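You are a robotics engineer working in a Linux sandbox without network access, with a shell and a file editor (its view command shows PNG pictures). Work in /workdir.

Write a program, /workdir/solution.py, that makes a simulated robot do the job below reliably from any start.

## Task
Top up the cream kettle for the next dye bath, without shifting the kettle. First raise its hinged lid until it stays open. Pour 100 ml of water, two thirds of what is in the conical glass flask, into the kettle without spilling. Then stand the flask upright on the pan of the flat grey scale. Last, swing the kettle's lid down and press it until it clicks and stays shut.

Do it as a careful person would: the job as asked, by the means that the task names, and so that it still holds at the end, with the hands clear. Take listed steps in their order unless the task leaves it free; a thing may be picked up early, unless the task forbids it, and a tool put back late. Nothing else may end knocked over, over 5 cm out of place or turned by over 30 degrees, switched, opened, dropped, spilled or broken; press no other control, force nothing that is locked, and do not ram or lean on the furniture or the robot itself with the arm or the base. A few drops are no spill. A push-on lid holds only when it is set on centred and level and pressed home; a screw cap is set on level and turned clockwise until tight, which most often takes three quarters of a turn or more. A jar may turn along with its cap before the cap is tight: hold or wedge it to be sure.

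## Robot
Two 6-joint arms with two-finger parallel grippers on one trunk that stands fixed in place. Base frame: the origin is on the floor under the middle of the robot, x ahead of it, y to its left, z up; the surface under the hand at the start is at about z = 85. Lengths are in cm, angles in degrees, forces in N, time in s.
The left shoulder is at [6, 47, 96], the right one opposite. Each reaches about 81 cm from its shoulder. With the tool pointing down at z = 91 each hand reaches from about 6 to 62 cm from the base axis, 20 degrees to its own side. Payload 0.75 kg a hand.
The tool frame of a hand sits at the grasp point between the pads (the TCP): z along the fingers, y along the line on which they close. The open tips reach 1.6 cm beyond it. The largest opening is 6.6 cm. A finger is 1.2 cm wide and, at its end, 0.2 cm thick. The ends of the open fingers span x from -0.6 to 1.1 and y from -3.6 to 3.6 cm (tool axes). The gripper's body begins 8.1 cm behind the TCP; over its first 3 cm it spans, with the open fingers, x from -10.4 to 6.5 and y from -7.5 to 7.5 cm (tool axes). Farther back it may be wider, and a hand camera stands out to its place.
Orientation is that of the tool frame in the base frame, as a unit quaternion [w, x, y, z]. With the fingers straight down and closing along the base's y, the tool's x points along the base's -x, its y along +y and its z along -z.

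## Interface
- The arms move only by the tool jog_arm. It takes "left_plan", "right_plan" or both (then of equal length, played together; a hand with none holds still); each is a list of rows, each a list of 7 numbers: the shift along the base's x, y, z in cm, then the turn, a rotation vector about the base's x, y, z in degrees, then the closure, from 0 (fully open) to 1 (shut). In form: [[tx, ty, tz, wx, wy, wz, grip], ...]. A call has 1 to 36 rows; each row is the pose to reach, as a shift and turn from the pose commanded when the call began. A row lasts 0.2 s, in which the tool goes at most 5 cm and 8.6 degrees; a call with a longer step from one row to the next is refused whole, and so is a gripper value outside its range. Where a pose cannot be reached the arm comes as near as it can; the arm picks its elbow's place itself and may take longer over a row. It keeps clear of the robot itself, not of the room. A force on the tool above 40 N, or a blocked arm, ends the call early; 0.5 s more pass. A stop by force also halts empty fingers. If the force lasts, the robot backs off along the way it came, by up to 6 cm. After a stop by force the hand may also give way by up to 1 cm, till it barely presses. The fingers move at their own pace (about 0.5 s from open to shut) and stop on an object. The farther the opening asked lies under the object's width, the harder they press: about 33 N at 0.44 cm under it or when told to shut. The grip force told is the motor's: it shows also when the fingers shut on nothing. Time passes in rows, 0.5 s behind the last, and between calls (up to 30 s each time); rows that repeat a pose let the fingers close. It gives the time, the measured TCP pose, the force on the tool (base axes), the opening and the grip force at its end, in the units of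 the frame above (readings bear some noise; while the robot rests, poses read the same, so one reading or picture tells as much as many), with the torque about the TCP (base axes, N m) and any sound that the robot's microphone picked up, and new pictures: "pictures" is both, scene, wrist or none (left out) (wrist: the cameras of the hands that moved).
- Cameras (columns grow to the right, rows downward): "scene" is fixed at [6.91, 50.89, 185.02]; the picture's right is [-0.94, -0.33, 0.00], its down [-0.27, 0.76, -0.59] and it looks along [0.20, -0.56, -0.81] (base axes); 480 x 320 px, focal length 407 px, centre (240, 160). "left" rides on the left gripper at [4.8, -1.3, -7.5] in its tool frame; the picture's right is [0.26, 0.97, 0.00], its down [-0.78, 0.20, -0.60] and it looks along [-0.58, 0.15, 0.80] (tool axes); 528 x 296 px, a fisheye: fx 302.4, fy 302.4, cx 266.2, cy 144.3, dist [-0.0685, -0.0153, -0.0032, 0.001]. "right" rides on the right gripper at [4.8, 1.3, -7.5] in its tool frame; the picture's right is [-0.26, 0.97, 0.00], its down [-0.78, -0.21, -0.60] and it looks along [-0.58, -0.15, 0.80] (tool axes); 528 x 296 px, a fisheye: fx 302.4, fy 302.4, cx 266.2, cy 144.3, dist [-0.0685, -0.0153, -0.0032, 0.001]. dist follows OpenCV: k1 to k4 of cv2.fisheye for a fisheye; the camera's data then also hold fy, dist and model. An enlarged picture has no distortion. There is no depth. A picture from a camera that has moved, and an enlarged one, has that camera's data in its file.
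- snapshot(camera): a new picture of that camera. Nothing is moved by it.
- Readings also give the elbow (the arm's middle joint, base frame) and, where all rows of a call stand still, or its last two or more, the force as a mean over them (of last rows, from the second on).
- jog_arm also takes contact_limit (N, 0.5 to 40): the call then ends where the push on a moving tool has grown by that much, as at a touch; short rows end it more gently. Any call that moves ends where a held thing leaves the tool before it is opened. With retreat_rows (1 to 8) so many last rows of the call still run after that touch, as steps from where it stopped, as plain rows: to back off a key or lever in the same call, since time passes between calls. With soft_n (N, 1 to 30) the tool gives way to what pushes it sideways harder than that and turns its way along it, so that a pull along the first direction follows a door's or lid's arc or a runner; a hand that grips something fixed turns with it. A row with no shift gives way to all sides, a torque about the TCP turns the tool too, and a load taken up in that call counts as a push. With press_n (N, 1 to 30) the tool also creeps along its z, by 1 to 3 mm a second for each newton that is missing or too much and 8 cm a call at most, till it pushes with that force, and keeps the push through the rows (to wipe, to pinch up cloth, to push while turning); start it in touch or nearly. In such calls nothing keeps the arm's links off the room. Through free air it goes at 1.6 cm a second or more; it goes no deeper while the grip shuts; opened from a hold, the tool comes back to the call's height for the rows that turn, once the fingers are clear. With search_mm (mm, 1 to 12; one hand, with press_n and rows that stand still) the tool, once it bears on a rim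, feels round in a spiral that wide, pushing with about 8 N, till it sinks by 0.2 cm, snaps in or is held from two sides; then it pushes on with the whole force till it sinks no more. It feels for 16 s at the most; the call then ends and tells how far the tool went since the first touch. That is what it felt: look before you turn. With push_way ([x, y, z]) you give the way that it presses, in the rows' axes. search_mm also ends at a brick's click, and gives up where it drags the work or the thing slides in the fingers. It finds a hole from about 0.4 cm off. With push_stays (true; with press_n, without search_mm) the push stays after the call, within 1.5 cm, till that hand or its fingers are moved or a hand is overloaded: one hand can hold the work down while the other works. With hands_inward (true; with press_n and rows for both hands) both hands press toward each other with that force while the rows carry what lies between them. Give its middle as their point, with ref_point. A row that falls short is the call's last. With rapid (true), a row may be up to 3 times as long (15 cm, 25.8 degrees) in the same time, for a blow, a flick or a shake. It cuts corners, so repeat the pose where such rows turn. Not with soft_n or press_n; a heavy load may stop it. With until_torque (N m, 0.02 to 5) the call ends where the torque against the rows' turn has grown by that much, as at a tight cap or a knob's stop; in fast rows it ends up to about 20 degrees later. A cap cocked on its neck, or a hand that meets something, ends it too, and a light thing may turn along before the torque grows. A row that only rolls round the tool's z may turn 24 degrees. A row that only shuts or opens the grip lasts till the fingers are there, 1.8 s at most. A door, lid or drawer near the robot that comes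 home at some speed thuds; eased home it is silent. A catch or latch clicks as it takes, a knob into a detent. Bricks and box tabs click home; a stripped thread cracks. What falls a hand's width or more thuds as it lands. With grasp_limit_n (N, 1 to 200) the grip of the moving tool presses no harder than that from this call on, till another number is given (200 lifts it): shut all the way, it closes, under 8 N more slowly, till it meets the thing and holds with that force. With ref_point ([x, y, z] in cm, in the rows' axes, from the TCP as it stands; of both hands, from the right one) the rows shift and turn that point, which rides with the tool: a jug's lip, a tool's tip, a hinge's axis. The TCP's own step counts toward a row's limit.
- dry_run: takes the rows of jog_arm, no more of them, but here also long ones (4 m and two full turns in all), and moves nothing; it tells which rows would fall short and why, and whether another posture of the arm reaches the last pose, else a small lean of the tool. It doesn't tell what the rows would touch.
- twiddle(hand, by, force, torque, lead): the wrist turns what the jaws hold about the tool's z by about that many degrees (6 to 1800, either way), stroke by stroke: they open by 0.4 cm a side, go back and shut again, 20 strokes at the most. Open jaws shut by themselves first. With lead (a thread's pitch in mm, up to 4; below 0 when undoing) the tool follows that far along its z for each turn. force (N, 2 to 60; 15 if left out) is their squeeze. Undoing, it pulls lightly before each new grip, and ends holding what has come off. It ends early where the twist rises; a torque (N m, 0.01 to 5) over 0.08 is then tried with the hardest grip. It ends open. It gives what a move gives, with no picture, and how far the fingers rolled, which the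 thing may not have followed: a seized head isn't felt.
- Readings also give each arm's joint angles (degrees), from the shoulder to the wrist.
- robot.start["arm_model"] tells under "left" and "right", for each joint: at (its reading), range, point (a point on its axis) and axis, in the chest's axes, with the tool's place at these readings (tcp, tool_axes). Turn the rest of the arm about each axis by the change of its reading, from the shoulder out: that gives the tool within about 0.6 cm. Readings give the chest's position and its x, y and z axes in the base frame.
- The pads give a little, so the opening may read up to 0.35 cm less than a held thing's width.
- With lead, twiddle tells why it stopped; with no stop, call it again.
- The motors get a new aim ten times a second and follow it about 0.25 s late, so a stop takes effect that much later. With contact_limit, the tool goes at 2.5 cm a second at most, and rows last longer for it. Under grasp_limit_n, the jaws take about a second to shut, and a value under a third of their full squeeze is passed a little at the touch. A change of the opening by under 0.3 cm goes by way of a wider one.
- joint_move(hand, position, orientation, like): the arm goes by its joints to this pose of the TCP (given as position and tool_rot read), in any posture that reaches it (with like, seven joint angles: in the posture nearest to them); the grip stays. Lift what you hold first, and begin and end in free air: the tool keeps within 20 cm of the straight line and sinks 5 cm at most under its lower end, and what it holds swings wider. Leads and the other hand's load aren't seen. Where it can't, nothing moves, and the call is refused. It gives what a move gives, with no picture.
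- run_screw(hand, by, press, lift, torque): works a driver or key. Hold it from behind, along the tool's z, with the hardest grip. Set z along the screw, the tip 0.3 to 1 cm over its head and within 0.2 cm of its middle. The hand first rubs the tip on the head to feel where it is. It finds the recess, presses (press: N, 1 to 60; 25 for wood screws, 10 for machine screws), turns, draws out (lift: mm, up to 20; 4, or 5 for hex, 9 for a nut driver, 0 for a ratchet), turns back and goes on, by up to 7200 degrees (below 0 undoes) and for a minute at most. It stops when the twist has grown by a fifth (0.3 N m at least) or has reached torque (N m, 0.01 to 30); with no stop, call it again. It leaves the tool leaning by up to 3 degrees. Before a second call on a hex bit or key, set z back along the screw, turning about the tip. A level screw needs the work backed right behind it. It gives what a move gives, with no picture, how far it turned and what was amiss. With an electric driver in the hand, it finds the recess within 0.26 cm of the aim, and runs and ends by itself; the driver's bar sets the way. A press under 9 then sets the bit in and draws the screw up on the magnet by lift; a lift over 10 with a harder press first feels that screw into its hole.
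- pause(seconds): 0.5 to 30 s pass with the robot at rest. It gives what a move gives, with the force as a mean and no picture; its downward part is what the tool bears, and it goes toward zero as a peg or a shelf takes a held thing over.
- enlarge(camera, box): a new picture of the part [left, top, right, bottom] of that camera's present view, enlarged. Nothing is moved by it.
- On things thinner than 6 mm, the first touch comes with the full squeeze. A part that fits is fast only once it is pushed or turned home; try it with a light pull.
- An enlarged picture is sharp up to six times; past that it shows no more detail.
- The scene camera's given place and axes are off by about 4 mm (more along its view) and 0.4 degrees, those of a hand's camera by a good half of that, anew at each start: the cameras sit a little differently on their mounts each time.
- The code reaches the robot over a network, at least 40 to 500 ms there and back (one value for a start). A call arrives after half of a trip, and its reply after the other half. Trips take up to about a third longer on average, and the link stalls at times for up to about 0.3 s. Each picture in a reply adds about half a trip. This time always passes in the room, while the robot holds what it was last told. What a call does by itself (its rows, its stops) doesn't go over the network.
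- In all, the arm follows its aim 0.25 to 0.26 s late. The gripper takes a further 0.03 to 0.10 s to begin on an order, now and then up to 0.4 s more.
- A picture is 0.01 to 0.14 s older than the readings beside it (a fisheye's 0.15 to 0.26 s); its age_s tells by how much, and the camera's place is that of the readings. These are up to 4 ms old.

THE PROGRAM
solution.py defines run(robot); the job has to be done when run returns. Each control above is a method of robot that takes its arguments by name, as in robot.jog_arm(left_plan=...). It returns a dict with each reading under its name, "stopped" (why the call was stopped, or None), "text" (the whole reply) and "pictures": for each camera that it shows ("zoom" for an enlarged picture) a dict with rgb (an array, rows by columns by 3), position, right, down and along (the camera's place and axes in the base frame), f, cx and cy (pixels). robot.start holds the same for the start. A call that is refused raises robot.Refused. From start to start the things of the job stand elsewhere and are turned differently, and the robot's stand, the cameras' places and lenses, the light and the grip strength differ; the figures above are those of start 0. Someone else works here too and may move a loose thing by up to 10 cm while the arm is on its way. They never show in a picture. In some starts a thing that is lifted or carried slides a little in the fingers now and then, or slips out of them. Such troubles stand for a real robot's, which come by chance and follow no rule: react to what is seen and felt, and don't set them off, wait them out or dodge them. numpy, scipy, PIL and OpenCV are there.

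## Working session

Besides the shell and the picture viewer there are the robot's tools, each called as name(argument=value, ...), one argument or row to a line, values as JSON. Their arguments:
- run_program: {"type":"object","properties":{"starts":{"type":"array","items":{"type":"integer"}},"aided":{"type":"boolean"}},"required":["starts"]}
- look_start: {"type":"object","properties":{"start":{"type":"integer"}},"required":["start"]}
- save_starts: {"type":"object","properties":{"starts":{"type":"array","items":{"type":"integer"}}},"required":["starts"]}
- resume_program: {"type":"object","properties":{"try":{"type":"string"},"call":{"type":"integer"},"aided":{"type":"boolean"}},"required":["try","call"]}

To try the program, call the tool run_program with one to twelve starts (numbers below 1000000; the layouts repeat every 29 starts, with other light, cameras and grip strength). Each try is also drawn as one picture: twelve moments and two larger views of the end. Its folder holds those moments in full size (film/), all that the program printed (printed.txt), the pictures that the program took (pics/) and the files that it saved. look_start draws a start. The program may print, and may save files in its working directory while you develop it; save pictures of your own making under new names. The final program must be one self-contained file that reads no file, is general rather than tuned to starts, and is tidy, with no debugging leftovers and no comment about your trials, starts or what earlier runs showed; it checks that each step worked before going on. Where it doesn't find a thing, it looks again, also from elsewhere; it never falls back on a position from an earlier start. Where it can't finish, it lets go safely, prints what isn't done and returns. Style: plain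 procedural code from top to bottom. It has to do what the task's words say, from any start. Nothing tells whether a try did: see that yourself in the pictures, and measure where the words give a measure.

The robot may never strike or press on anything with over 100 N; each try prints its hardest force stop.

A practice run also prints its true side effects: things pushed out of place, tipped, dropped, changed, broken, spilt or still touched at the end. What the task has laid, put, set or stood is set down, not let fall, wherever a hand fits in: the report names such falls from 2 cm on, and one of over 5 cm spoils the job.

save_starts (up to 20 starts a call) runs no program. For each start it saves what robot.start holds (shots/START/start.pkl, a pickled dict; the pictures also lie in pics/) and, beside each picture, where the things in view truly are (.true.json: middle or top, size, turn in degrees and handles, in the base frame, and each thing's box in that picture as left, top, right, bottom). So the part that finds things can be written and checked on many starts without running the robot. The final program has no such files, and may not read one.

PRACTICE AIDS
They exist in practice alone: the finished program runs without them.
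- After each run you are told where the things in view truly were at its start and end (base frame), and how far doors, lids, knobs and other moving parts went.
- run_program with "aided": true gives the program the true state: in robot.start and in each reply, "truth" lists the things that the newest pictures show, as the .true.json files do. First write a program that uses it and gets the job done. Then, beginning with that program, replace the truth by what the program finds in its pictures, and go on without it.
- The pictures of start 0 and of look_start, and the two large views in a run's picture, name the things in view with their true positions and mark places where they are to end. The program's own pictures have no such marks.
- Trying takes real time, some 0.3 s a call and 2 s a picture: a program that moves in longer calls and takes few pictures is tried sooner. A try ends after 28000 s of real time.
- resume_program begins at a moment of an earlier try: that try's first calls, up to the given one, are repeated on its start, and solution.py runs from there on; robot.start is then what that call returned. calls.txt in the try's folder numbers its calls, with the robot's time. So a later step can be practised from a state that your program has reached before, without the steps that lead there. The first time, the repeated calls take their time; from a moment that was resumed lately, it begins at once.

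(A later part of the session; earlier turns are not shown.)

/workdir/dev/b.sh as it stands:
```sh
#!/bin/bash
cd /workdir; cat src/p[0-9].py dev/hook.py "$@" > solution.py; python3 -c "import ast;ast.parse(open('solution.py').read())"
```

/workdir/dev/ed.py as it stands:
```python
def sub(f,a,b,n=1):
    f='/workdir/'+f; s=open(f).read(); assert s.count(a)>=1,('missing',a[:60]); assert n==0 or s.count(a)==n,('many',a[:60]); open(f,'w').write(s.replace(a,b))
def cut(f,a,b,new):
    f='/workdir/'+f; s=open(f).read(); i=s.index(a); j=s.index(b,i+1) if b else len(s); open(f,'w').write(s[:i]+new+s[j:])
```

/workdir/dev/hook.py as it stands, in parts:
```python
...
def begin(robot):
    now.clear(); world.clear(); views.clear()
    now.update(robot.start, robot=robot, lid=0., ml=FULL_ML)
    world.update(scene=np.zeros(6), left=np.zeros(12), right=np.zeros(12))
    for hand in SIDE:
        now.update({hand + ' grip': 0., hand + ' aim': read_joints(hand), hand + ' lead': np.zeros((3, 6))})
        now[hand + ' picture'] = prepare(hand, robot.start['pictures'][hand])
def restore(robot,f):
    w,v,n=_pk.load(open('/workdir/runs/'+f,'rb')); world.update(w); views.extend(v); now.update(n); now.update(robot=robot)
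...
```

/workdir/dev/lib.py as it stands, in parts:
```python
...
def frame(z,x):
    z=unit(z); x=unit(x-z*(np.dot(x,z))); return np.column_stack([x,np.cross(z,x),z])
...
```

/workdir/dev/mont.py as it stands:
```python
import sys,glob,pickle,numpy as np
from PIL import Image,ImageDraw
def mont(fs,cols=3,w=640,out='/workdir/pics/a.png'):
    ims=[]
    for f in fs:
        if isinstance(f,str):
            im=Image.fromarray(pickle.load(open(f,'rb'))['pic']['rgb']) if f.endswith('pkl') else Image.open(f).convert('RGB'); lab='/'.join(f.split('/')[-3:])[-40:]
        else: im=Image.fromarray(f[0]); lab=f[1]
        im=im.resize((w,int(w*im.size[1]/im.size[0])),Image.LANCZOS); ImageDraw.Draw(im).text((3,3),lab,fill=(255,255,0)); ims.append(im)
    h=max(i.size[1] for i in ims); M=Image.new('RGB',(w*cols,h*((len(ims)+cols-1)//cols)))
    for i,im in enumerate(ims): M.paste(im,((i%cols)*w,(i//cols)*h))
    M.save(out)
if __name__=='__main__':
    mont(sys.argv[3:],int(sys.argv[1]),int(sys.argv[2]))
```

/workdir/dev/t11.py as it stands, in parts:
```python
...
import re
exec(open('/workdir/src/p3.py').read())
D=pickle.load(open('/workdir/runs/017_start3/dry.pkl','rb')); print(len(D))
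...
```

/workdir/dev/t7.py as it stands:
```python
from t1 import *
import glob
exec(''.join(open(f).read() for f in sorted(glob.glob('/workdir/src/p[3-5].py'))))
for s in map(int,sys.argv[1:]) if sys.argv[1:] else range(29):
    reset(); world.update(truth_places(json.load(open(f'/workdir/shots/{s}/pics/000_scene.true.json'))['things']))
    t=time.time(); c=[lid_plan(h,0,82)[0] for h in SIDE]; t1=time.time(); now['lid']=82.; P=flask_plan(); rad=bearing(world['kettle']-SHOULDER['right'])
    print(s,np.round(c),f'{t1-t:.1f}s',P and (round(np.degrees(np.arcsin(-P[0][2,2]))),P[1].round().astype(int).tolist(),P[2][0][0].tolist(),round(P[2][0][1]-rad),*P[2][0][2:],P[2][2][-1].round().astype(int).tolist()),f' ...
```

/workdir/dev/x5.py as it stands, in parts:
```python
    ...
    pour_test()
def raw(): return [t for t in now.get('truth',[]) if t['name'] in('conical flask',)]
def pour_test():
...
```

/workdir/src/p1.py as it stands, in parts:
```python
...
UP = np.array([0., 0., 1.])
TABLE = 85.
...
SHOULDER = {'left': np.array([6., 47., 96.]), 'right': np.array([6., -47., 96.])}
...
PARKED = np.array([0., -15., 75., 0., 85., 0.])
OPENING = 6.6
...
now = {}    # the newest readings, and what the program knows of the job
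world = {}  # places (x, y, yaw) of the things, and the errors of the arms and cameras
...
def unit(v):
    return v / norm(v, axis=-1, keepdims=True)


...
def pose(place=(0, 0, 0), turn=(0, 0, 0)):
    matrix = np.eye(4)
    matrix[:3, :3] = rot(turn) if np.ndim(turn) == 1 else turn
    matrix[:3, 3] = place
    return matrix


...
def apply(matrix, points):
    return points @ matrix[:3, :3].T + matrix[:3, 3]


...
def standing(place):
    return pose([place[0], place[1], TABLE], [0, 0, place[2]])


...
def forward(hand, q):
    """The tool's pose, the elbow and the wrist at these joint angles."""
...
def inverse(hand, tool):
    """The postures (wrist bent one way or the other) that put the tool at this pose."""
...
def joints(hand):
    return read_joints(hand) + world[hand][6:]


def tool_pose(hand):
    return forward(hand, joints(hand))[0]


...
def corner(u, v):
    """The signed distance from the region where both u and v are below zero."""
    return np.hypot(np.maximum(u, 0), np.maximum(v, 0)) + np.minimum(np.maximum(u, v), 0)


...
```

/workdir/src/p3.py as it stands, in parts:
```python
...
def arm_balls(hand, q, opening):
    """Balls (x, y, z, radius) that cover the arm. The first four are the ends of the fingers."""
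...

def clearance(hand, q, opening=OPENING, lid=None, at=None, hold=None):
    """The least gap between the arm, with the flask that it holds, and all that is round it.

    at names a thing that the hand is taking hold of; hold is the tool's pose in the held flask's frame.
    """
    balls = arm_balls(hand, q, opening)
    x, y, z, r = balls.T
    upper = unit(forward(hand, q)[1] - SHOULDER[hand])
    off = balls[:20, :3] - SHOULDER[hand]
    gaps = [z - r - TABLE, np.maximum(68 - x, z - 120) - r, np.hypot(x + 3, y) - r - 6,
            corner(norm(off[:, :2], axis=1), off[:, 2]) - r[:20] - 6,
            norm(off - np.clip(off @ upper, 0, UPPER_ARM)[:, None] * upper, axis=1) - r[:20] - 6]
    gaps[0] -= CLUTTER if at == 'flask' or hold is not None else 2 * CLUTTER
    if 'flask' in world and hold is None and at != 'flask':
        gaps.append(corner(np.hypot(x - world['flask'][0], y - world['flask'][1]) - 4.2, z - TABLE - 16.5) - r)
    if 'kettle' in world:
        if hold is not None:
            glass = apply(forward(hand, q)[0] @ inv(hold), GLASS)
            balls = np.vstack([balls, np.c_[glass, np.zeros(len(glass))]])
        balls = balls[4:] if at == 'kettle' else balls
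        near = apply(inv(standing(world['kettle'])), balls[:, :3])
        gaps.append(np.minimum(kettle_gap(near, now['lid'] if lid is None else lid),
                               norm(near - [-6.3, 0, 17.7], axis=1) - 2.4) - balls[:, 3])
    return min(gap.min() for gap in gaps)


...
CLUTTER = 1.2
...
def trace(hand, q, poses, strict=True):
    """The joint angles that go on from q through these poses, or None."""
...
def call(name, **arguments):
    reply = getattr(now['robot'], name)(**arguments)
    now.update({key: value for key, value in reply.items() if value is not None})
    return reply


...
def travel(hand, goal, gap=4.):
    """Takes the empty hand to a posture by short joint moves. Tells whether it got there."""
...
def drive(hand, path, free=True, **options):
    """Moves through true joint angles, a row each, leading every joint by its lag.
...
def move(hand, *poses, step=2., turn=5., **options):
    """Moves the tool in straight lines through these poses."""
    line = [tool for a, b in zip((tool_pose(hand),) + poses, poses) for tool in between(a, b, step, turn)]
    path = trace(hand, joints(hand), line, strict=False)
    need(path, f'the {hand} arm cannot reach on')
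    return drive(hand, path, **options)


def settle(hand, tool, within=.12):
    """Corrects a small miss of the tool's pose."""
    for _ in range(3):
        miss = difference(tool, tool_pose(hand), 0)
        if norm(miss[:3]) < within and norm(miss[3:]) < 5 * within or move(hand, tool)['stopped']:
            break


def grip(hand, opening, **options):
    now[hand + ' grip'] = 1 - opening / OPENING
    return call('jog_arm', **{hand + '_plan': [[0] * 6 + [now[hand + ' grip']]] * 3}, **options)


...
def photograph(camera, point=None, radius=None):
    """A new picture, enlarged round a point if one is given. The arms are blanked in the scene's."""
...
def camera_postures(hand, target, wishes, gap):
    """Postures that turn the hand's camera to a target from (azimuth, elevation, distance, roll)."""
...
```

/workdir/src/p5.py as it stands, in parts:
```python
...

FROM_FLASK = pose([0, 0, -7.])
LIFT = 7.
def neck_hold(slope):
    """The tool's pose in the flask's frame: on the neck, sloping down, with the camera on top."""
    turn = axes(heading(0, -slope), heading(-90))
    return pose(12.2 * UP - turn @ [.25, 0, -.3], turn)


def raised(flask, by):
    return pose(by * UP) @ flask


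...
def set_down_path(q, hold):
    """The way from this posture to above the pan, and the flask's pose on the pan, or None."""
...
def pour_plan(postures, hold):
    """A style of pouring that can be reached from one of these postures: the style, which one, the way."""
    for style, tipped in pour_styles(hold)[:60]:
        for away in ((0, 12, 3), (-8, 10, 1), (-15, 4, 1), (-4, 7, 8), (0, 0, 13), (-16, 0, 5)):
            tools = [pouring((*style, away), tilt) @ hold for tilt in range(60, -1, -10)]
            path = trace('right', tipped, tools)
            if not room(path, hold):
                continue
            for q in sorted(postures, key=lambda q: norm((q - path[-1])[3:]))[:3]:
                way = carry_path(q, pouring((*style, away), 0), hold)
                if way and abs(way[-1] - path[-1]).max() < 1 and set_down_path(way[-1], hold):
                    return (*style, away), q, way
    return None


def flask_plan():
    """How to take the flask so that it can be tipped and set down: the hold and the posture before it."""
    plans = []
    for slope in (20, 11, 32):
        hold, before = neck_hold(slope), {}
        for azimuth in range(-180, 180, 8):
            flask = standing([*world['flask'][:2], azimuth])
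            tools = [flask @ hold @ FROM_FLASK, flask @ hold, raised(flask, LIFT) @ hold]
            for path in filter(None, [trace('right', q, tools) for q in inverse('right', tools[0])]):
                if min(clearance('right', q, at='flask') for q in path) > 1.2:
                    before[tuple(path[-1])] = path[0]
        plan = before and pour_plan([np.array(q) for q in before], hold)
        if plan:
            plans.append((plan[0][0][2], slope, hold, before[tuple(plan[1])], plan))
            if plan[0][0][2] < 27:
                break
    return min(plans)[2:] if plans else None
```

```bash
cd /workdir; grep -v "remember" runs/018_start13/log.txt | cut -c1-280 | tail -42
```

```text
[92.4]  fit 23 right 1.8 q 0.66
[95.3]  call 71 joint_move right 0 q [6, 17, 92, 65, 77, 55] F [15.8, -0.2, -0.3] w 6.59 0.0  
[96.9]  call 72 joint_move right 0 q [17, -7, 113, 57, 60, 34] F [12.6, 1.9, 2.7] w 6.59 0.0  
[98.2]  call 73 pause right 0 q [17, -7, 113, 57, 60, 34] F [12.1, 2.2, 2.0] w 6.59 0.0  
[98.2]  fit 24 scene 1.8 q 0.75
[98.2]  fit 25 right 1.8 q 0.74
[98.2] plan [-57.48, -19.51, 158.94, -99.8, -83.9, -139.25] (array([ 1,  0, 36]), np.float64(75.7259126901453), 1, (-15, 4, 1))
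[104.5]  call 76 joint_move right 0 q [9, -16, 108, 26, 54, 13] F [2.5, 1.8, -7.3] w 6.59 0.2  
[106.1]  call 77 joint_move right 0 q [1, -24, 103, -4, 48, -8] F [2.2, 1.3, -6.0] w 6.59 0.0  
[108.0]  call 78 joint_move right 0 q [-18, -27, 116, -47, 10, -54] F [10.0, -2.4, 7.4] w 6.59 0.1  
[109.9]  call 79 joint_move right 0 q [-38, -31, 128, -89, -31, -100] F [10.4, -3.8, 5.4] w 6.59 0.0  
[111.8]  call 80 joint_move right 0 q [-57, -34, 140, -132, -70, -146] F [9.6, -7.7, 1.4] w 6.59 0.0  
[111.8] REFUSED joint_move it found no way there; nothing moved
[114.8]  call 81 jog_arm right 11 q [-56, -23, 155, -110, -83, -141] F [-2.4, 0.8, 8.9] w 6.59 0.0  right hand out of reach, approached as far as the arm can: row 9 (row 9: the arm would meet the robot's body; short by 0.4 cm and 3.0 degrees)
[114.8]   drive miss [-0.67, 1.25, -0.78, 0.44, -7.75, -9.6] dq [0.7, 11.3, 14.7, 21.4, -13.2, 5.6] lag [0.0, -0.01, -0.26, 0.0, 0.0, 0.0]
[114.8] travel False
[114.8]  fit 26 right 6.0 q 0.46
[114.8] moved False
[116.6]  call 83 jog_arm right 3 q [-56, -23, 155, -110, -83, -141] F [-2.6, -0.1, 5.9] w 6.59 0.0  right hand out of reach, approached as far as the arm can: row 1 (row 1: the arm would meet the robot's body; short by 1.6 cm and 5.0 degrees)
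[116.6]   drive miss [-0.6, 0.82, -4.14, 1.11, -7.32, -9.54] dq [0.2, 0.0, 0.0, 0.1, 0.0, 0.0] lag [0.0, -0.12, -0.26, 0.0, 0.0, 0.0]
[116.6]  fit 27 right 6.0 q 0.47
[116.6] moved False
[118.4]  call 85 jog_arm right 4 q [-56, -23, 155, -110, -83, -141] F [-3.5, 1.2, 6.4] w 6.59 0.1  right hand out of reach, approached as far as the arm can: row 1 (row 1: the arm would meet the robot's body; short by 2.1 cm and 4.0 degrees)
[118.4]   drive miss [-0.63, 0.76, -7.63, 1.16, -7.29, -9.41] dq [0.0, 0.0, 0.1, 0.0, 0.0, 0.0] lag [0.0, -0.26, -0.25, 0.0, 0.0, 0.0]
[119.5]  call 86 jog_arm right 4 q [-56, -23, 155, -110, -83, -141] F [-1.2, 0.8, 6.1] w 6.59 0.1  right hand out of reach, approached as far as the arm can: row 1 (row 1: the arm would meet the robot's body; short by 2.1 cm and 4.0 degrees)
[119.5]   drive miss [-0.65, 0.76, -7.63, 1.18, -7.28, -9.32] dq [0.0, 0.1, 0.0, 0.0, 0.0, 0.0] lag [0.0, -0.26, -0.25, 0.0, 0.0, 0.0]
[121.9]  call 88 jog_arm right 3 q [-56, -23, 155, -110, -83, -141] F [1.9, 7.1, 5.4] w 0.0 25.8  
[124.2]  call 90 jog_arm right 5 q [-19, -28, 149, -86, -58, -119] F [-7.9, -0.2, -3.5] w 0.0 26.0  
[124.2]   drive miss [-0.15, 0.1, -0.03, 0.04, -0.08, 1.09] dq [37.2, -5.4, -6.2, 24.3, 25.1, 22.1] lag [0.77, 0.12, -1.05, 0.42, 0.9, -0.36]
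[124.2] {'lid': 82.0, 'kettle': [37.5, 16.2, -136.0], 'flask': [33.1, -39.3, 92.2, 0.0], 'scale': [44.0, -15.0, 0.0]}
[124.2] (array([ 1,  0, 36]), np.float64(75.72792321993785), 1, (-15, 4, 1))
[131.5]  call 92 jog_arm right 26 q [65, 9, 87, -114, -15, -71] F [-4.6, -12.4, -3.3] w 0.0 25.5  
[131.5]   drive miss [0.47, -0.28, -0.11, 0.14, 1.07, -0.04] dq [84.2, 36.9, -62.2, -28.1, 42.9, 47.5] lag [0.44, -0.12, -1.24, -1.33, 0.41, 1.28]
[131.5] {'lid': 82.0, 'kettle': [37.5, 16.2, -136.0], 'flask': [33.1, -39.3, 92.2, 0.0], 'scale': [44.0, -15.0, 0.0]}
[131.5] SAVED ready after call 93
[134.2]  call 94 joint_move left 0 q [6, -3, 92, -57, 98, -28] F [2.5, -2.0, 6.1] w 4.62 0.0  
[134.2] REFUSED joint_move it found no way there; nothing moved
[137.6]  call 95 jog_arm left 11 q [10, 8, 108, -112, 110, -56] F [2.6, -0.8, 7.7] w 4.62 0.0  
[137.6]   drive miss [-0.16, 0.08, -0.14, -0.18, -0.06, -0.3] dq [4.8, 11.5, 16.2, -55.2, 12.4, -27.3] lag [0.13, -0.09, 0.09, -0.65, 0.05, -0.36]
[137.6] left True
[141.7]  call 96 jog_arm right 15 q [62, 27, 63, -115, -26, -28] F [-10.2, -14.3, -6.7] w 0.0 25.8  
[141.7]   drive miss [0.17, 0.0, -0.13, 0.51, 0.02, 1.24] dq [-2.8, 17.8, -23.6, -0.6, -11.1, 42.7] lag [0.11, -0.25, -1.29, -0.67, 0.17, 1.28]
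```

```bash
cd /workdir; python3 - <<'E'
import sys; sys.path.insert(0,'dev')
from ed import *
cut('src/p3.py','def clearance(','''    if 'flask' in world and hold''','''def self_gap(hand, q):
    """How far the hand keeps from its own arm's base and upper arm, as the robot reckons it."""
    read = q - world[hand][6:]
    balls, upper = arm_balls(hand, read, OPENING)[:20], unit(forward(hand, read)[1] - SHOULDER[hand])
    off = balls[:, :3] - SHOULDER[hand]
    return (np.minimum(corner(norm(off[:, :2], axis=1), off[:, 2]),
                       norm(off - np.maximum(off @ upper, 0)[:, None] * upper, axis=1)) - balls[:, 3]).min() - 6


def clearance(hand, q, opening=OPENING, lid=None, at=None, hold=None):
    """The least gap between the arm, with the flask that it holds, and all that is round it.

    at names a thing that the hand is taking hold of; hold is the tool's pose in the held flask's frame.
    """
    balls = arm_balls(hand, q, opening)
    x, y, z, r = balls.T
    gaps = [z - r - TABLE - CLUTTER * (1 if at == 'flask' or hold is not None else 2),
            np.maximum(68 - x, z - 120) - r, np.hypot(x + 3, y) - r - 6]
    if q[2] > 110:
        gaps.append(self_gap(hand, q))
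''')
sub('src/p5.py','FROM_FLASK = pose([0, 0, -7.])','FROM_FLASK = pose([0, 0, -6.])')
sub('src/p5.py','''for q in sorted(postures, key=lambda q: norm((q - path[-1])[3:]))[:3]:''','''for q in [q for q in postures if (q * path[-1])[3:5].min() > 0][:3]:''')
cut('src/p5.py','def flask_plan',None,'''def flask_plan():
    """How to take the flask so that it can be tipped and set down: the hold and the posture before it."""
    plans = []
    for slope in (20, 11, 32):
        hold, grasps = neck_hold(slope), []
        for azimuth in range(-180, 180, 6):
            flask = standing([*world['flask'][:2], azimuth])
            tools = [flask @ hold @ FROM_FLASK, flask @ hold, raised(flask, LIFT) @ hold]
            for path in filter(None, [trace('right', q, tools) for q in inverse('right', tools[0])]):
                if min(clearance('right', q, at='flask') for q in path) > 1.2:
                    strain = max(6 - min(self_gap('right', q) for q in path), 0) + abs(path[0][4]) / 30
                    grasps.append((strain + max(path[0][2] - 140, 0) / 5, tuple(path[-1]), path[0]))
        before = {lifted: q for _, lifted, q in sorted(grasps)}
        plan = before and pour_plan([np.array(q) for q in before], hold)
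        if plan:
            plans.append((plan[0][0][2], slope, hold, before[tuple(plan[1])], plan))
            if plan[0][0][2] < 27:
                break
    return min(plans)[2:] if plans else None
''')
sub('dev/x5.py',"def raw(): return [t for t in now.get('truth',[]) if t['name'] in('conical flask',)]","def raw(): return str([t for t in now.get('truth',[]) if t['name'] in('conical flask',)])")
sub('dev/t7.py',"P[1].round().astype(int).tolist(),","P[1].round().astype(int).tolist(),round(self_gap('right',P[1]),1),")
E
cd dev; time python3 t7.py | cut -d' ' -f1,5-; ./b.sh dev/x5.py
```

```text
0 (20, [-30, -5, 138, 71, 81, 47], np.float64(7.5), [-2, 0, 25], 36, -1, (-15, 4, 1), [32, 51, 40, 68, 68, 98]) 0.7s
1 (20, [-45, -4, 138, 65, 86, 44], np.float64(6.2), [-2, 0, 25], 12, 1, (-16, 0, 5), [57, -2, 106, 69, 18, 106]) 1.3s
2 (11, [73, 7, 138, -87, 78, -36], np.float64(10.6), [-0.5, -1.5, 25.0], -28, 1, (-15, 4, 1), [83, 46, 54, -84, 54, -86]) 0.6s
3 0.2s (20, [88, 1, 133, 119, -91, 138], np.float64(6.5), [-0.5, 0.0, 26.5], -28, -1, (0, 12, 3), [56, 26, 73, 119, -24, 66]) 0.8s
4 (20, [-25, -8, 141, 91, 60, 51], np.float64(10.6), [-0.5, -1.5, 26.5], 4, 1, (-16, 0, 5), [64, -21, 118, 17, 13, 162]) 1.5s
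5 (20, [-37, -1, 135, 63, 89, 43], np.float64(6.4), [-0.5, 0.0, 26.5], 12, 1, (-16, 0, 5), [58, -3, 104, 64, 22, 111]) 1.2s
6 (20, [-7, -3, 137, 71, 81, 46], np.float64(7.9), [-0.5, 0.0, 26.5], 12, 1, (-16, 0, 5), [54, -9, 110, 63, 23, 111]) 1.4s
7 0.2s (20, [65, -6, 139, 93, -63, 130], np.float64(11.1), [-0.5, 0.0, 26.5], -20, -1, (0, 12, 3), [50, 28, 71, 141, -15, 42]) 0.9s
8 0.3s (11, [61, 5, 140, -74, 88, -34], np.float64(6.5), [-0.5, 0.0, 26.5], -20, 1, (-15, 4, 1), [88, 23, 87, -94, 46, -73]) 3.1s
9 0.2s (20, [-26, -4, 138, 78, 74, 49], np.float64(9.7), [-2, 0, 25], 12, 1, (-16, 0, 5), [51, 8, 95, 67, 18, 108]) 0.8s
10 0.2s (20, [9, -5, 139, -73, -44, -133], np.float64(12.1), [-0.5, -1.5, 25.0], 20, 1, (-8, 10, 1), [70, 20, 89, -98, -16, -88]) 0.8s
11 (20, [-42, 11, 122, 46, 103, 34], np.float64(7.8), [-2.0, 0.0, 26.5], 12, 1, (-16, 0, 5), [58, -16, 115, 58, 22, 117]) 1.4s
12 0.2s (11, [74, 9, 136, 108, -89, 146], np.float64(7.6), [-0.5, -1.5, 36.0], -20, -1, (0, 12, 3), [61, 30, 55, 142, -21, 39]) 2.2s
13 0.2s (11, [-44, 6, 139, -108, -89, -146], np.float64(6.3), [1, 0, 36], 12, 1, (-15, 4, 1), [63, 9, 87, -114, -13, -68]) 2.5s
14 0.2s (20, [53, -3, 137, 96, -67, 130], np.float64(11.6), [-2, 0, 25], -12, -1, (-16, 0, 5), [64, 17, 84, 120, -18, 65]) 0.4s
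15 0.2s (11, [-33, 6, 139, 86, 79, 36], np.float64(9.8), [-0.5, 0.0, 26.5], 28, -1, (-8, 10, 1), [32, 57, 31, 75, 55, 100]) 1.6s
16 0.2s (11, [72, 6, 139, 96, -81, 144], np.float64(9.4), [-0.5, 0.0, 36.0], -28, -1, (0, 12, 3), [58, 25, 62, 121, -27, 60]) 3.0s
17 (11, [-2, 7, 137, 113, 62, 33], np.float64(12.7), [-0.5, 1.5, 30.0], 36, -1, (-15, 4, 1), [34, 44, 48, 79, 68, 93]) 2.1s
18 0.2s (20, [-25, -7, 140, -98, -68, -130], np.float64(10.1), [-0.5, -1.5, 25.0], 20, 1, (-8, 10, 1), [58, 16, 94, -94, -16, -92]) 0.9s
19 (11, [62, 6, 139, -73, 89, -34], np.float64(6.6), [-0.5, -1.5, 34.0], -28, 1, (-16, 0, 5), [84, 27, 60, -75, 57, -102]) 3.0s
20 0.3s (11, [-36, 6, 139, -86, -74, -144], np.float64(11.2), [1, 0, 36], 20, 1, (-15, 4, 1), [51, 3, 94, -101, -30, -84]) 3.2s
21 (11, [-22, 6, 139, 81, 83, 35], np.float64(8.4), [-0.5, 1.5, 30.0], 28, -1, (-15, 4, 1), [33, 37, 60, 81, 57, 90]) 1.8s
22 0.2s (20, [85, 4, 130, -54, 97, -38], np.float64(6.3), [-2, 0, 25], -12, -1, (-16, 0, 5), [72, -1, 105, -70, 19, -105]) 1.0s
23 (20, [-53, 12, 120, 42, 106, 32], np.float64(7.5), [-2, 0, 25], 12, 1, (-16, 0, 5), [50, -10, 114, 68, 20, 107]) 1.3s
24 0.3s (20, [67, -3, 136, -78, 73, -49], np.float64(10.3), [-0.5, 0.0, 26.5], -20, -1, (0, 12, 3), [55, 25, 75, -41, 14, -136]) 1.0s
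25 0.2s (20, [-10, -6, 140, 93, 57, 50], np.float64(11.1), [-2.0, 0.0, 26.5], 12, 1, (-16, 0, 5), [58, 7, 94, 59, 19, 117]) 0.8s
26 0.3s (20, [74, 3, 130, -58, 94, -40], np.float64(6.9), [-0.5, 0.0, 26.5], -28, -1, (0, 12, 3), [57, 12, 92, -70, 21, -104]) 1.2s
27 0.2s (20, [-3, -7, 140, -87, -57, -129], np.float64(10.9), [-0.5, 0.0, 26.5], 20, 1, (-15, 4, 1), [53, 11, 98, -98, -27, -91]) 1.4s
28 0.2s (20, [-35, -5, 139, 80, 72, 49], np.float64(9.8), [-2, 0, 25], 12, 1, (-16, 0, 5), [57, -1, 105, 70, 19, 105]) 1.1s
real	0m50.968s
user	0m50.312s
sys	0m0.152s
```

run_program(
  starts=[3,13],
  aided=true,
)

```text
start 3: the program ran to its end; ended at 211 s after 155 calls; force stops 0; side effects: none; picture: runs/019_start3/film.png
truly, at the start (base frame, cm): kettle lid middle [38.0, 11.5, 104.9], turned to -0.0 degrees (shut 0.0, open 82.0); conical flask middle [28.9, -35.0, 92.2], turned 40.0 degrees; kettle middle [38.9, 14.2, 94.8], turned 72.0 degrees; yarn scale pan top [45.8, -15.0, 86.8], turned -90.0 degrees; wad of wool waste middle [29.5, -50.5, 85.7], turned 10.0 degrees; wad of wool waste middle [35.0, -53.5, 85.7], turned -40.0 degrees; wad of wool waste middle [41.0, -51.5, 85.7], turned -90.0 degrees; empty paper tube middle [50.0, -64.0, 86.4], turned 90.0 degrees; yarn scale tare button middle [35.4, -20.5, 86.9], slid to -0.0 (shut 0.0, open 0.2); lint roller middle [60.2, -34.9, 87.6], turned 0.0 degrees; threaded madder yarn cop middle [70.0, -59.0, 101.8], turned -90.0 degrees; rust yarn cop middle [53.5, 72.5, 87.6], turned 83.0 degrees
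truly, at the end (base frame, cm): kettle lid middle [39.4, 16.4, 110.6], turned to 81.8 degrees (shut 0.0, open 82.0); conical flask middle [45.4, -14.5, 94.0], turned 89.0 degrees; kettle middle [38.8, 14.3, 94.8], turned 73.0 degrees; yarn scale middle [44.0, -15.0, 85.9], turned -90.0 degrees; yarn scale tare button middle [35.4, -20.5, 86.9], slid to -0.0 (shut 0.0, open 0.2); lint roller middle [60.2, -34.9, 87.6], turned 0.0 degrees; lint roller drum middle [65.8, -34.9, 87.6], turned to -0.0 degrees (shut 0.0, open 360.0); kettle switch middle [48.7, 13.7, 87.2], turned to 0.0 degrees (shut 0.0, open 14.0); wad of wool waste middle [41.0, -51.5, 85.7], turned -90.0 degrees; wad of wool waste middle [29.5, -50.5, 85.7], turned 10.0 degrees; wad of wool waste middle [35.0, -53.5, 85.7], turned -40.0 degrees; stapler arm middle [76.1, -40.0, 89.1], turned to -0.0 degrees (shut 0.0, open 9.0)
truly, parts that move: kettle lid turns from 0 (shut) to 82 (open) degrees: -0 at the start, -0 to 82 on the way, 81.8 at the end; yarn scale tare button slides from 0 (shut) to 2 (open) mm: -0 at the start, -0 to -0 on the way, -0 at the end; kettle switch turns from 0 (shut) to 14 (open) degrees: -0 at the start, -0 to -0 on the way, 0 at the end; lint roller drum turns from 0 (shut) to 360 (open) degrees: -0 at the start, -0 to -0 on the way, -0 at the end; left bench drawer slides from 0 (shut) to 330 (open) mm: 0 at the start, 0 to 0 on the way, 0 at the end; stapler arm turns from 0 (shut) to 9 (open) degrees: -0 at the start, -0 to -0 on the way, -0 at the end
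{'lid': 82.0, 'kettle': [38.0, 11.6, 73.0], 'flask': [45.8, -1.5, 106.8, 1.0], 'scale': [44.0, -15.0, 0.0]}

start 13: the program ran to its end; ended at 222 s after 152 calls; force stops 0; side effects: none; picture: runs/019_start13/film.png
truly, at the start (base frame, cm): kettle lid middle [37.5, 16.1, 104.9], turned to -0.0 degrees (shut 0.0, open 82.0); conical flask middle [33.1, -39.3, 92.2], turned -171.0 degrees; kettle middle [35.4, 14.2, 94.8], turned -136.0 degrees; yarn scale pan top [45.8, -15.0, 86.8], turned -90.0 degrees; wad of wool waste middle [29.5, -50.5, 85.7], turned 10.0 degrees; wad of wool waste middle [35.0, -53.5, 85.7], turned -40.0 degrees; wad of wool waste middle [41.0, -51.5, 85.7], turned -90.0 degrees; empty paper tube middle [50.0, -64.0, 86.4], turned 90.0 degrees; yarn scale tare button middle [35.4, -20.5, 86.9], slid to -0.0 (shut 0.0, open 0.2); lint roller middle [60.2, -34.9, 87.6], turned 0.0 degrees; kettle switch middle [27.0, 19.5, 87.2], turned to -0.0 degrees (shut 0.0, open 14.0); rust yarn cop middle [53.5, 72.5, 87.6], turned 83.0 degrees; threaded madder yarn cop middle [70.0, -59.0, 101.8], turned -90.0 degrees
truly, at the end (base frame, cm): kettle lid middle [33.7, 12.7, 110.6], turned to 81.8 degrees (shut 0.0, open 82.0); conical flask middle [45.9, -15.2, 94.0], turned 169.0 degrees; kettle middle [35.3, 14.2, 94.8], turned -138.0 degrees; yarn scale pan top [45.8, -15.0, 86.8], turned -90.0 degrees; yarn scale middle [44.0, -15.0, 85.9], turned -90.0 degrees; yarn scale tare button middle [35.4, -20.5, 86.9], slid to -0.0 (shut 0.0, open 0.2); lint roller middle [60.2, -34.9, 87.6], turned 0.0 degrees; lint roller drum middle [65.8, -34.9, 87.6], turned to -0.0 degrees (shut 0.0, open 360.0); wad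 of wool waste middle [41.0, -51.5, 85.7], turned -90.0 degrees; wad of wool waste middle [29.5, -50.5, 85.7], turned 10.0 degrees; wad of wool waste middle [35.0, -53.5, 85.7], turned -40.0 degrees; stapler arm middle [76.1, -40.0, 89.1], turned to -0.0 degrees (shut 0.0, open 9.0); kettle switch middle [27.0, 19.7, 87.2], turned to 0.0 degrees (shut 0.0, open 14.0)
truly, parts that move: kettle lid turns from 0 (shut) to 82 (open) degrees: -0 at the start, -0 to 82 on the way, 81.8 at the end; yarn scale tare button slides from 0 (shut) to 2 (open) mm: -0 at the start, -0 to -0 on the way, -0 at the end; kettle switch turns from 0 (shut) to 14 (open) degrees: -0 at the start, -0 to -0 on the way, 0 at the end; lint roller drum turns from 0 (shut) to 360 (open) degrees: -0 at the start, -0 to -0 on the way, -0 at the end; stapler arm turns from 0 (shut) to 9 (open) degrees: -0 at the start, -0 to -0 on the way, -0 at the end; reel crank turns from 0 (shut) to 360 (open) degrees: 0 at the start, 0 to 0 on the way, 0 at the end
{'lid': 82.0, 'kettle': [37.4, 16.1, -138.0], 'flask': [26.6, 2.8, 113.8, 1.0], 'scale': [44.0, -15.0, 0.0]}
```

```bash
cd /workdir; grep "TILT\|heard\|\] \[{" runs/019_start3/log.txt | cut -c1-250;  grep "TILT\|heard\|\] \[{" runs/019_start13/log.txt | cut -c1-150; ls runs/019_start3/k1* | tr '\n' ' '; python3 dev/mont.py 4 440 $(ls runs/019_start3/k1*left.pkl | tail -12)
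```

```text
[126.4] TILT 40 [{'name': 'conical flask', 'centre': [43.8, 1.0, 108.2], 'size': [8.4, 8.4, 14.5], 'yaw': 98.0, 'tilt': 40, 'foot_top_z': [99.3, 117.2]}]
[132.6] TILT 60 [{'name': 'conical flask', 'centre': [42.8, 2.8, 109.7], 'size': [8.4, 8.4, 14.5], 'yaw': 88.0, 'tilt': 60, 'foot_top_z': [101.5, 117.9]}]
[137.9] TILT 68 [{'name': 'conical flask', 'centre': [42.1, 3.8, 110.5], 'size': [8.4, 8.4, 14.5], 'yaw': 80.0, 'tilt': 68, 'foot_top_z': [102.8, 118.1]}]
[143.1] TILT 72 [{'name': 'conical flask', 'centre': [42.0, 4.1, 110.8], 'size': [8.4, 8.4, 14.5], 'yaw': 73.0, 'tilt': 72, 'foot_top_z': [103.6, 118.1]}]
[148.3] TILT 75 [{'name': 'conical flask', 'centre': [42.1, 4.0, 110.7], 'size': [8.4, 8.4, 14.5], 'yaw': 69.0, 'tilt': 75, 'foot_top_z': [103.8, 117.7]}]
[153.5] TILT 78 [{'name': 'conical flask', 'centre': [42.1, 3.9, 111.7], 'size': [8.4, 8.4, 14.5], 'yaw': 62.0, 'tilt': 78, 'foot_top_z': [105.0, 118.4]}]
[158.7] TILT 81 [{'name': 'conical flask', 'centre': [41.9, 3.9, 111.9], 'size': [8.4, 8.4, 14.5], 'yaw': 55.0, 'tilt': 82, 'foot_top_z': [105.6, 118.2]}]
[163.9] TILT 84 [{'name': 'conical flask', 'centre': [42.0, 4.0, 112.7], 'size': [8.4, 8.4, 14.5], 'yaw': 49.0, 'tilt': 84, 'foot_top_z': [106.6, 118.8]}]
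[168.8] TILT 86 [{'name': 'conical flask', 'centre': [42.0, 4.2, 112.4], 'size': [8.4, 8.4, 14.5], 'yaw': 42.0, 'tilt': 87, 'foot_top_z': [106.7, 118.1]}]
[173.8] TILT 88 [{'name': 'conical flask', 'centre': [41.9, 4.1, 112.7], 'size': [8.4, 8.4, 14.5], 'yaw': 37.0, 'tilt': 88, 'foot_top_z': [107.1, 118.2]}]
[178.7] TILT 90 [{'name': 'conical flask', 'centre': [41.9, 4.2, 113.1], 'size': [8.4, 8.4, 14.5], 'yaw': 32.0, 'tilt': 90, 'foot_top_z': [107.8, 118.4]}]
[204.4] [{'name': 'conical flask', 'centre': [45.7, -14.8, 99.0], 'size': [8.4, 8.4, 14.5], 'yaw': 89.0, 'tilt': 1, 'foot_top_z': [91.7, 106.3]}]
[206.8] [{'name': 'conical flask', 'centre': [45.6, -14.6, 94.6], 'size': [8.4, 8.4, 14.5], 'yaw': 89.0, 'tilt': 0, 'foot_top_z': [87.3, 101.9]}]
[209.8] [{'name': 'conical flask', 'centre': [45.4, -14.5, 94.0], 'size': [8.4, 8.4, 14.5], 'yaw': 89.0, 'tilt': 0, 'foot_top_z': [86.8, 101.3]}]
[135.7] TILT 40 [{'name': 'conical flask', 'centre': [26.9, 11.6, 117.3], 'size': [8.4, 8.4, 14.5], 'yaw': -161.0, 'tilt': 40, 'foot_top_z': [108.2, 1
[142.1] TILT 60 [{'name': 'conical flask', 'centre': [28.3, 15.4, 118.9], 'size': [8.4, 8.4, 14.5], 'yaw': -152.0, 'tilt': 57, 'foot_top_z': [110.3, 1
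[147.6] TILT 68 [{'name': 'conical flask', 'centre': [28.8, 17.2, 120.2], 'size': [8.4, 8.4, 14.5], 'yaw': -141.0, 'tilt': 68, 'foot_top_z': [112.3, 1
[153.0] TILT 72 [{'name': 'conical flask', 'centre': [28.7, 17.7, 120.8], 'size': [8.4, 8.4, 14.5], 'yaw': -134.0, 'tilt': 73, 'foot_top_z': [113.3, 1
[158.4] TILT 75 [{'name': 'conical flask', 'centre': [28.8, 17.6, 121.0], 'size': [8.4, 8.4, 14.5], 'yaw': -133.0, 'tilt': 74, 'foot_top_z': [113.7, 1
[163.7] TILT 78 [{'name': 'conical flask', 'centre': [28.9, 17.5, 121.6], 'size': [8.4, 8.4, 14.5], 'yaw': -126.0, 'tilt': 78, 'foot_top_z': [114.6, 1
[169.1] TILT 81 [{'name': 'conical flask', 'centre': [29.0, 17.7, 121.7], 'size': [8.4, 8.4, 14.5], 'yaw': -122.0, 'tilt': 81, 'foot_top_z': [115.1, 1
[174.4] TILT 84 [{'name': 'conical flask', 'centre': [28.8, 17.5, 122.3], 'size': [8.4, 8.4, 14.5], 'yaw': -116.0, 'tilt': 84, 'foot_top_z': [115.9, 1
[179.6] TILT 86 [{'name': 'conical flask', 'centre': [29.0, 17.7, 122.1], 'size': [8.4, 8.4, 14.5], 'yaw': -110.0, 'tilt': 87, 'foot_top_z': [116.2, 1
[184.9] TILT 88 [{'name': 'conical flask', 'centre': [28.9, 17.5, 122.7], 'size': [8.4, 8.4, 14.5], 'yaw': -108.0, 'tilt': 88, 'foot_top_z': [116.8, 1
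[190.1] TILT 90 [{'name': 'conical flask', 'centre': [28.9, 17.4, 123.9], 'size': [8.4, 8.4, 14.5], 'yaw': -105.0, 'tilt': 90, 'foot_top_z': [118.2, 1
[214.8] [{'name': 'conical flask', 'centre': [46.0, -15.2, 99.0], 'size': [8.4, 8.4, 14.5], 'yaw': 169.0, 'tilt': 0, 'foot_top_z': [91.7, 106.3]}]
[217.2] [{'name': 'conical flask', 'centre': [45.9, -15.1, 94.2], 'size': [8.4, 8.4, 14.5], 'yaw': 169.0, 'tilt': 0, 'foot_top_z': [86.9, 101.5]}]
[220.3] [{'name': 'conical flask', 'centre': [45.9, -15.2, 94.0], 'size': [8.4, 8.4, 14.5], 'yaw': 169.0, 'tilt': 0, 'foot_top_z': [86.8, 101.3]}]
runs/019_start3/k101_left.pkl runs/019_start3/k102_right.pkl runs/019_start3/k105_left.pkl runs/019_start3/k106_right.pkl runs/019_start3/k109_left.pkl runs/019_start3/k110_right.pkl runs/019_start3/k113_left.pkl runs/019_start3/k114_right.pkl runs/019_start3/k117_left.pkl runs/019_start3/k118_right.pkl runs/019_start3/k121_left.pkl runs/019_start3/k122_right.pkl runs/019_start3/k125_left.pkl runs/019_start3/k126_right.pkl runs/019_start3/k129_left.pkl runs/019_start3/k130_right.pkl runs/019_start3/k133_left.pkl runs/019_start3/k134_right.pkl runs/019_start3/k136_left.pkl runs/019_start3/k137_right.pkl runs/019_start3/k139_left.pkl runs/019_start3/k140_right.pkl runs/019_start3/k141_scene.pkl runs/019_start3/k152_right.pkl runs/019_start3/k153_scene.pkl 
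```

View /workdir/pics/a.png

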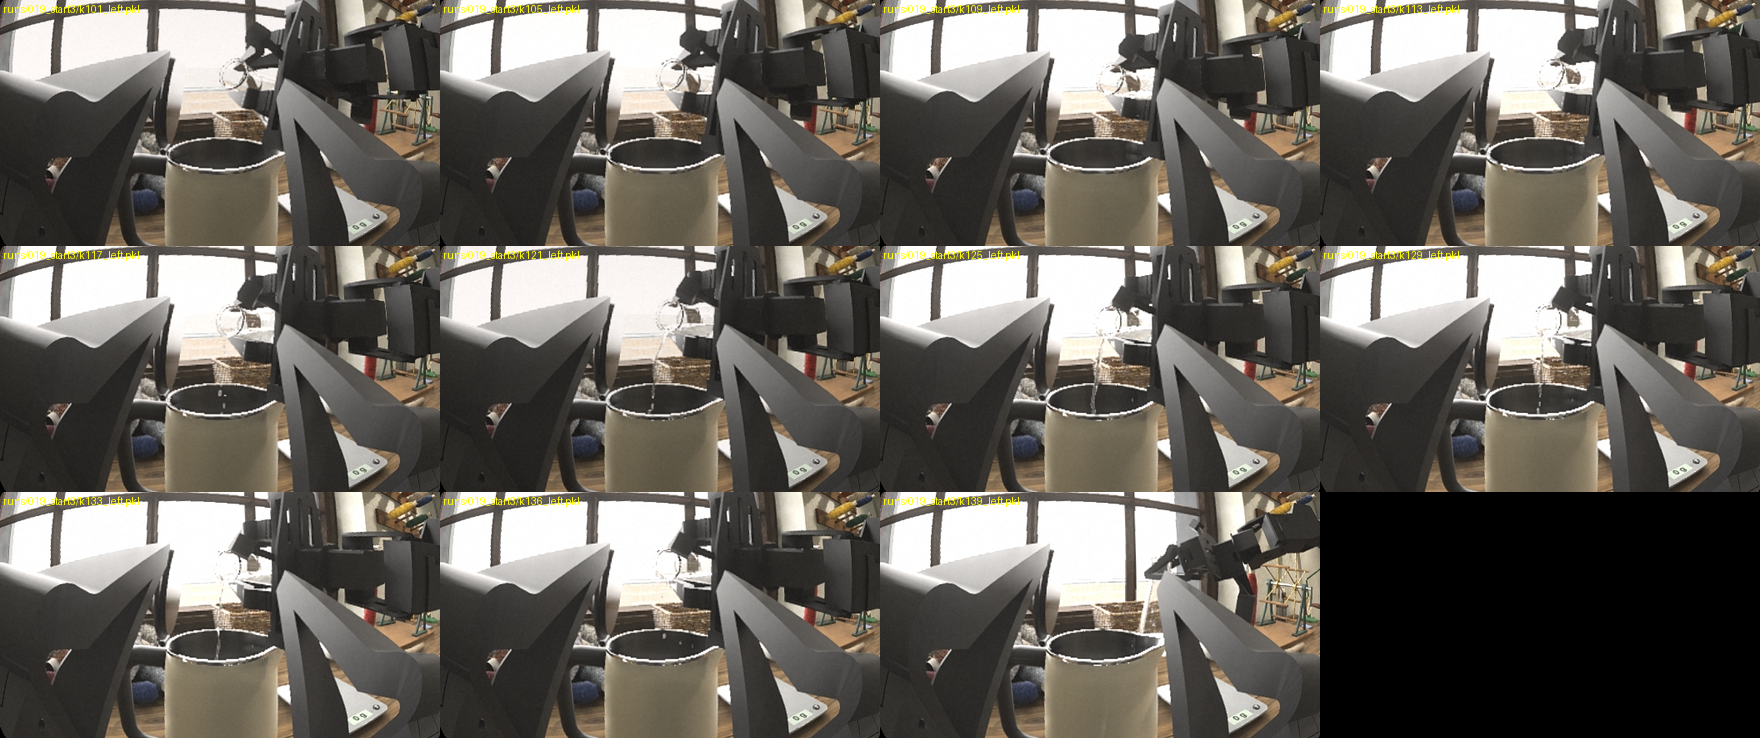

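```bash
cd /workdir; python3 dev/mont.py 3 600 runs/019_start3/k1{10,18,22,30,37,40,52}_right.pkl runs/019_start3/k1{41,53}_scene.pkl $(ls runs/019_start13/k1*right.pkl | tail -3)
```

```text
(no output)
```

View /workdir/pics/a.png

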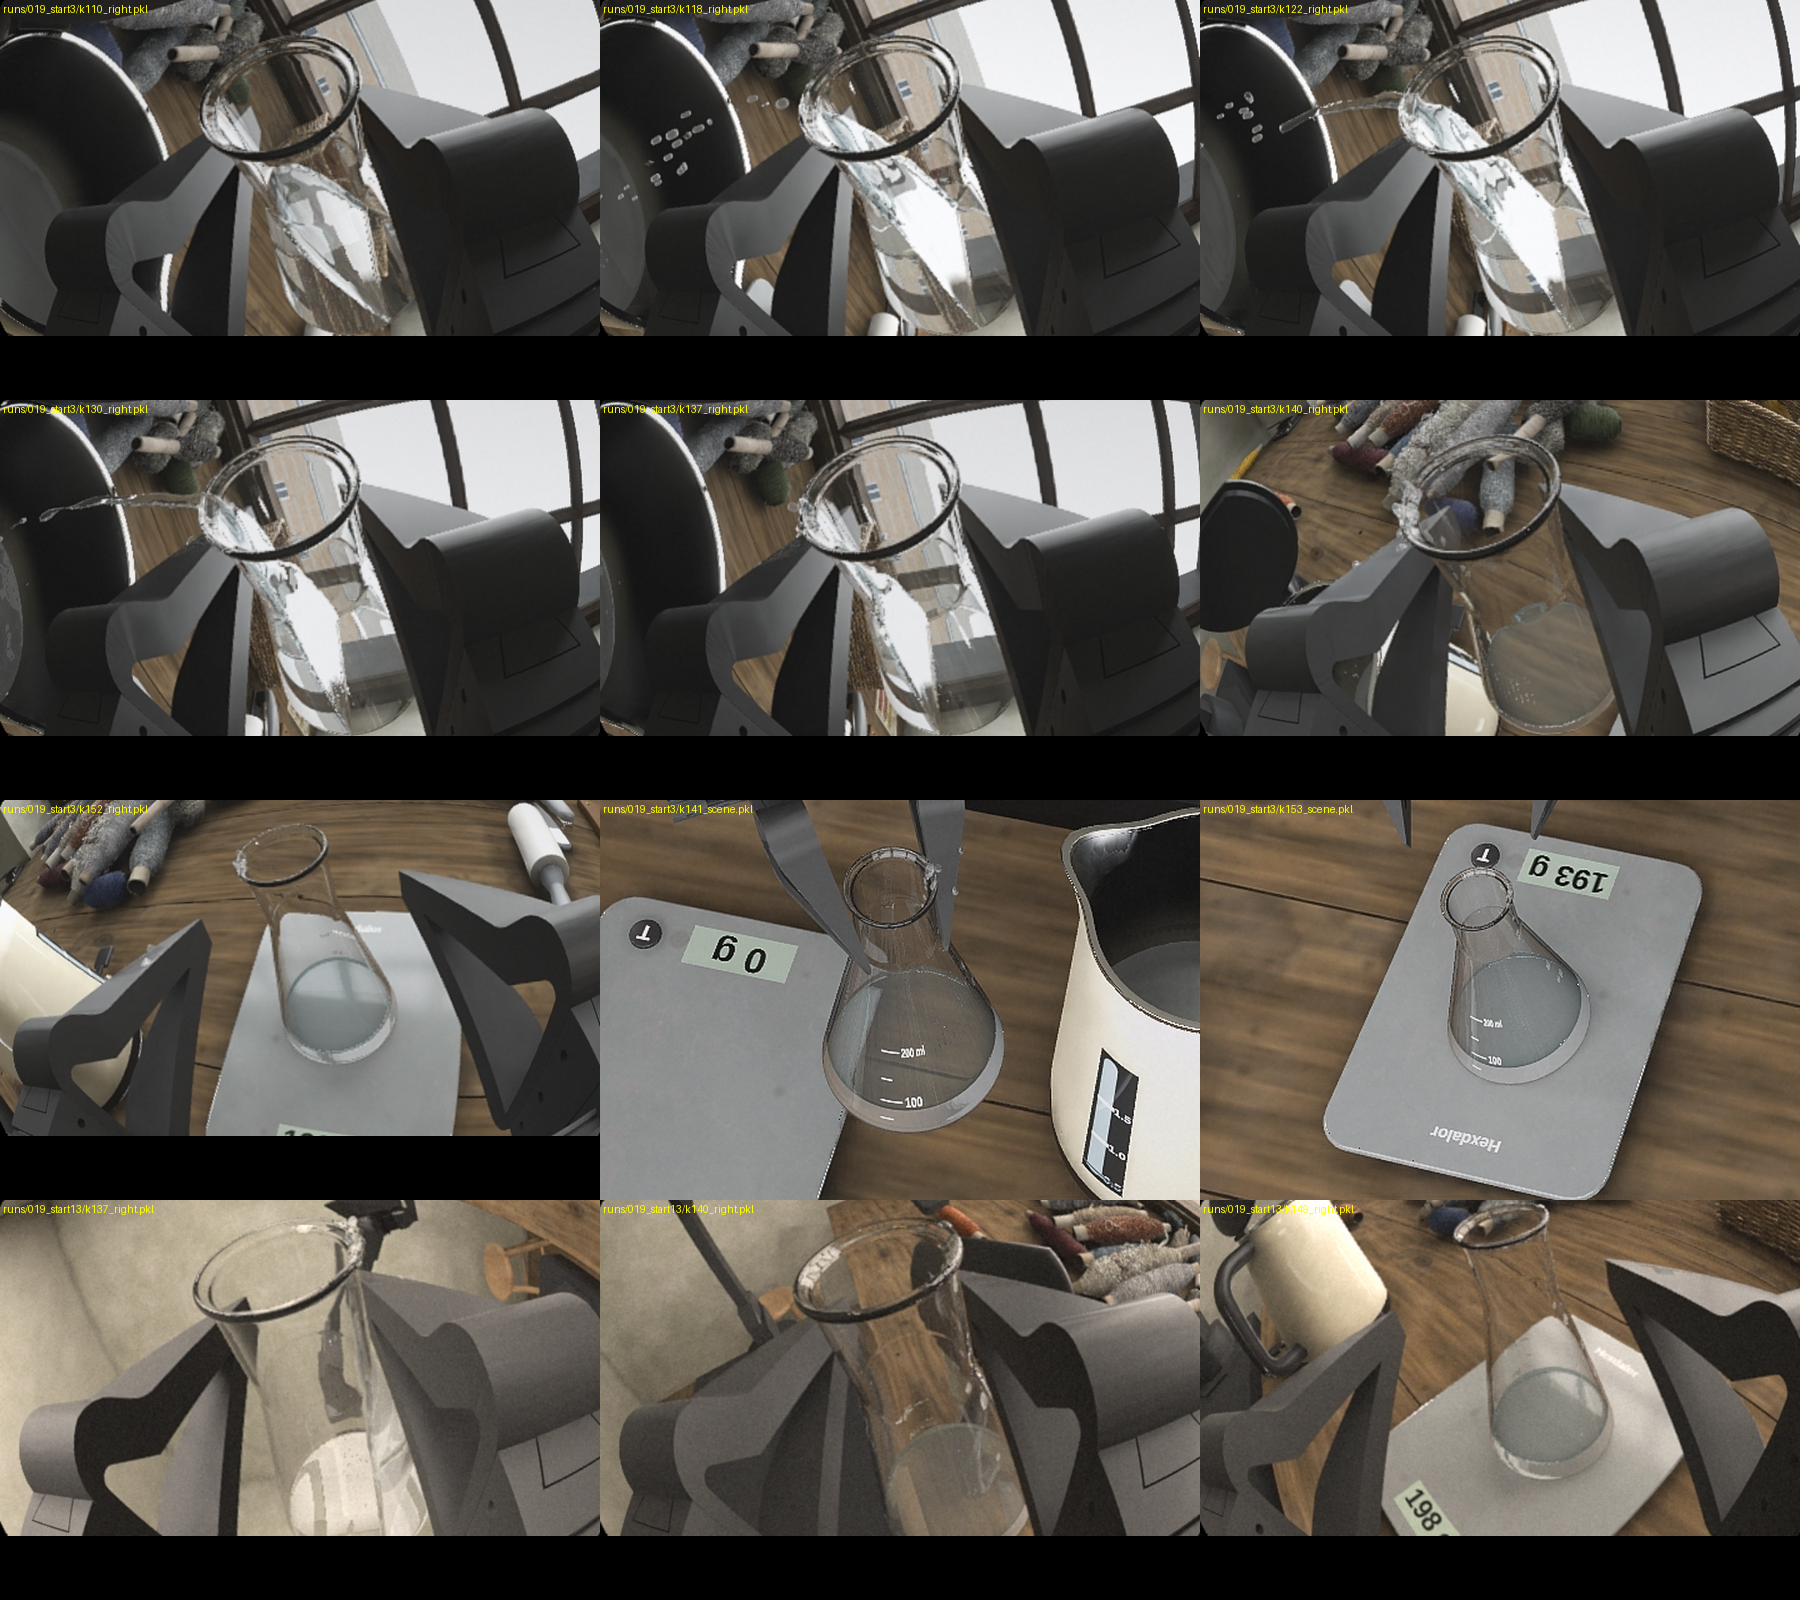

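```bash
cd /workdir; grep SAVED runs/019_start*/log.txt; grep -n "" runs/019_start3/calls.txt | sed -n '88,100p' | cut -c1-120; cat > dev/x7.py <<'E'
def run(robot):
    begin(robot); restore(robot,'019_start3/state_ready.pkl'); hold=now['hold']
    call('pause',seconds=1)
    photograph('right'); photograph('scene',apply(tool_pose('right')@inv(hold),5*UP),9)
    path,goal=set_down_path(joints('right'),hold); drive('right',path); settle('right',raised(goal,5)@hold)
    photograph('right'); photograph('scene',apply(tool_pose('right')@inv(hold),5*UP),9)
    move('right',raised(goal,-.3)@hold,step=.7); grip('right',OPENING); move('right',tool_pose('right')@FROM_FLASK)
    photograph('right'); photograph('scene',apply(goal,3*UP),12)
    travel('right',PARKED)
    for az in (-60,0,60):
        Q=camera_postures('right',apply(goal,3*UP),[(az+a,e,22,r) for a in (0,15,-15) for e in (12,20,28) for r in (0,30,-30)],3)
        if Q: travel('right',Q[0],3); call('pause',seconds=.5); photograph('right'); photograph('right',apply(goal,3*UP),6)
E
dev/b.sh dev/x7.py
```

```text
runs/019_start13/log.txt:[125.7] SAVED ready after call 89
runs/019_start13/log.txt:[201.9] SAVED poured after call 141
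runs/019_start3/log.txt:[114.0] SAVED ready after call 87
runs/019_start3/log.txt:[190.4] SAVED poured after call 141
88:88 116.1 s joint_move
89:89 117.7 s joint_move
90:90 119.2 s joint_move
91:91 122.6 s jog_arm
92:92 126.4 s jog_arm
93:93 126.7 s snapshot
94:94 127.2 s snapshot
95:95 130.1 s pause
96:96 132.6 s jog_arm
97:97 132.8 s snapshot
98:98 133.3 s snapshot
99:99 136.2 s pause
100:100 137.9 s jog_arm
```

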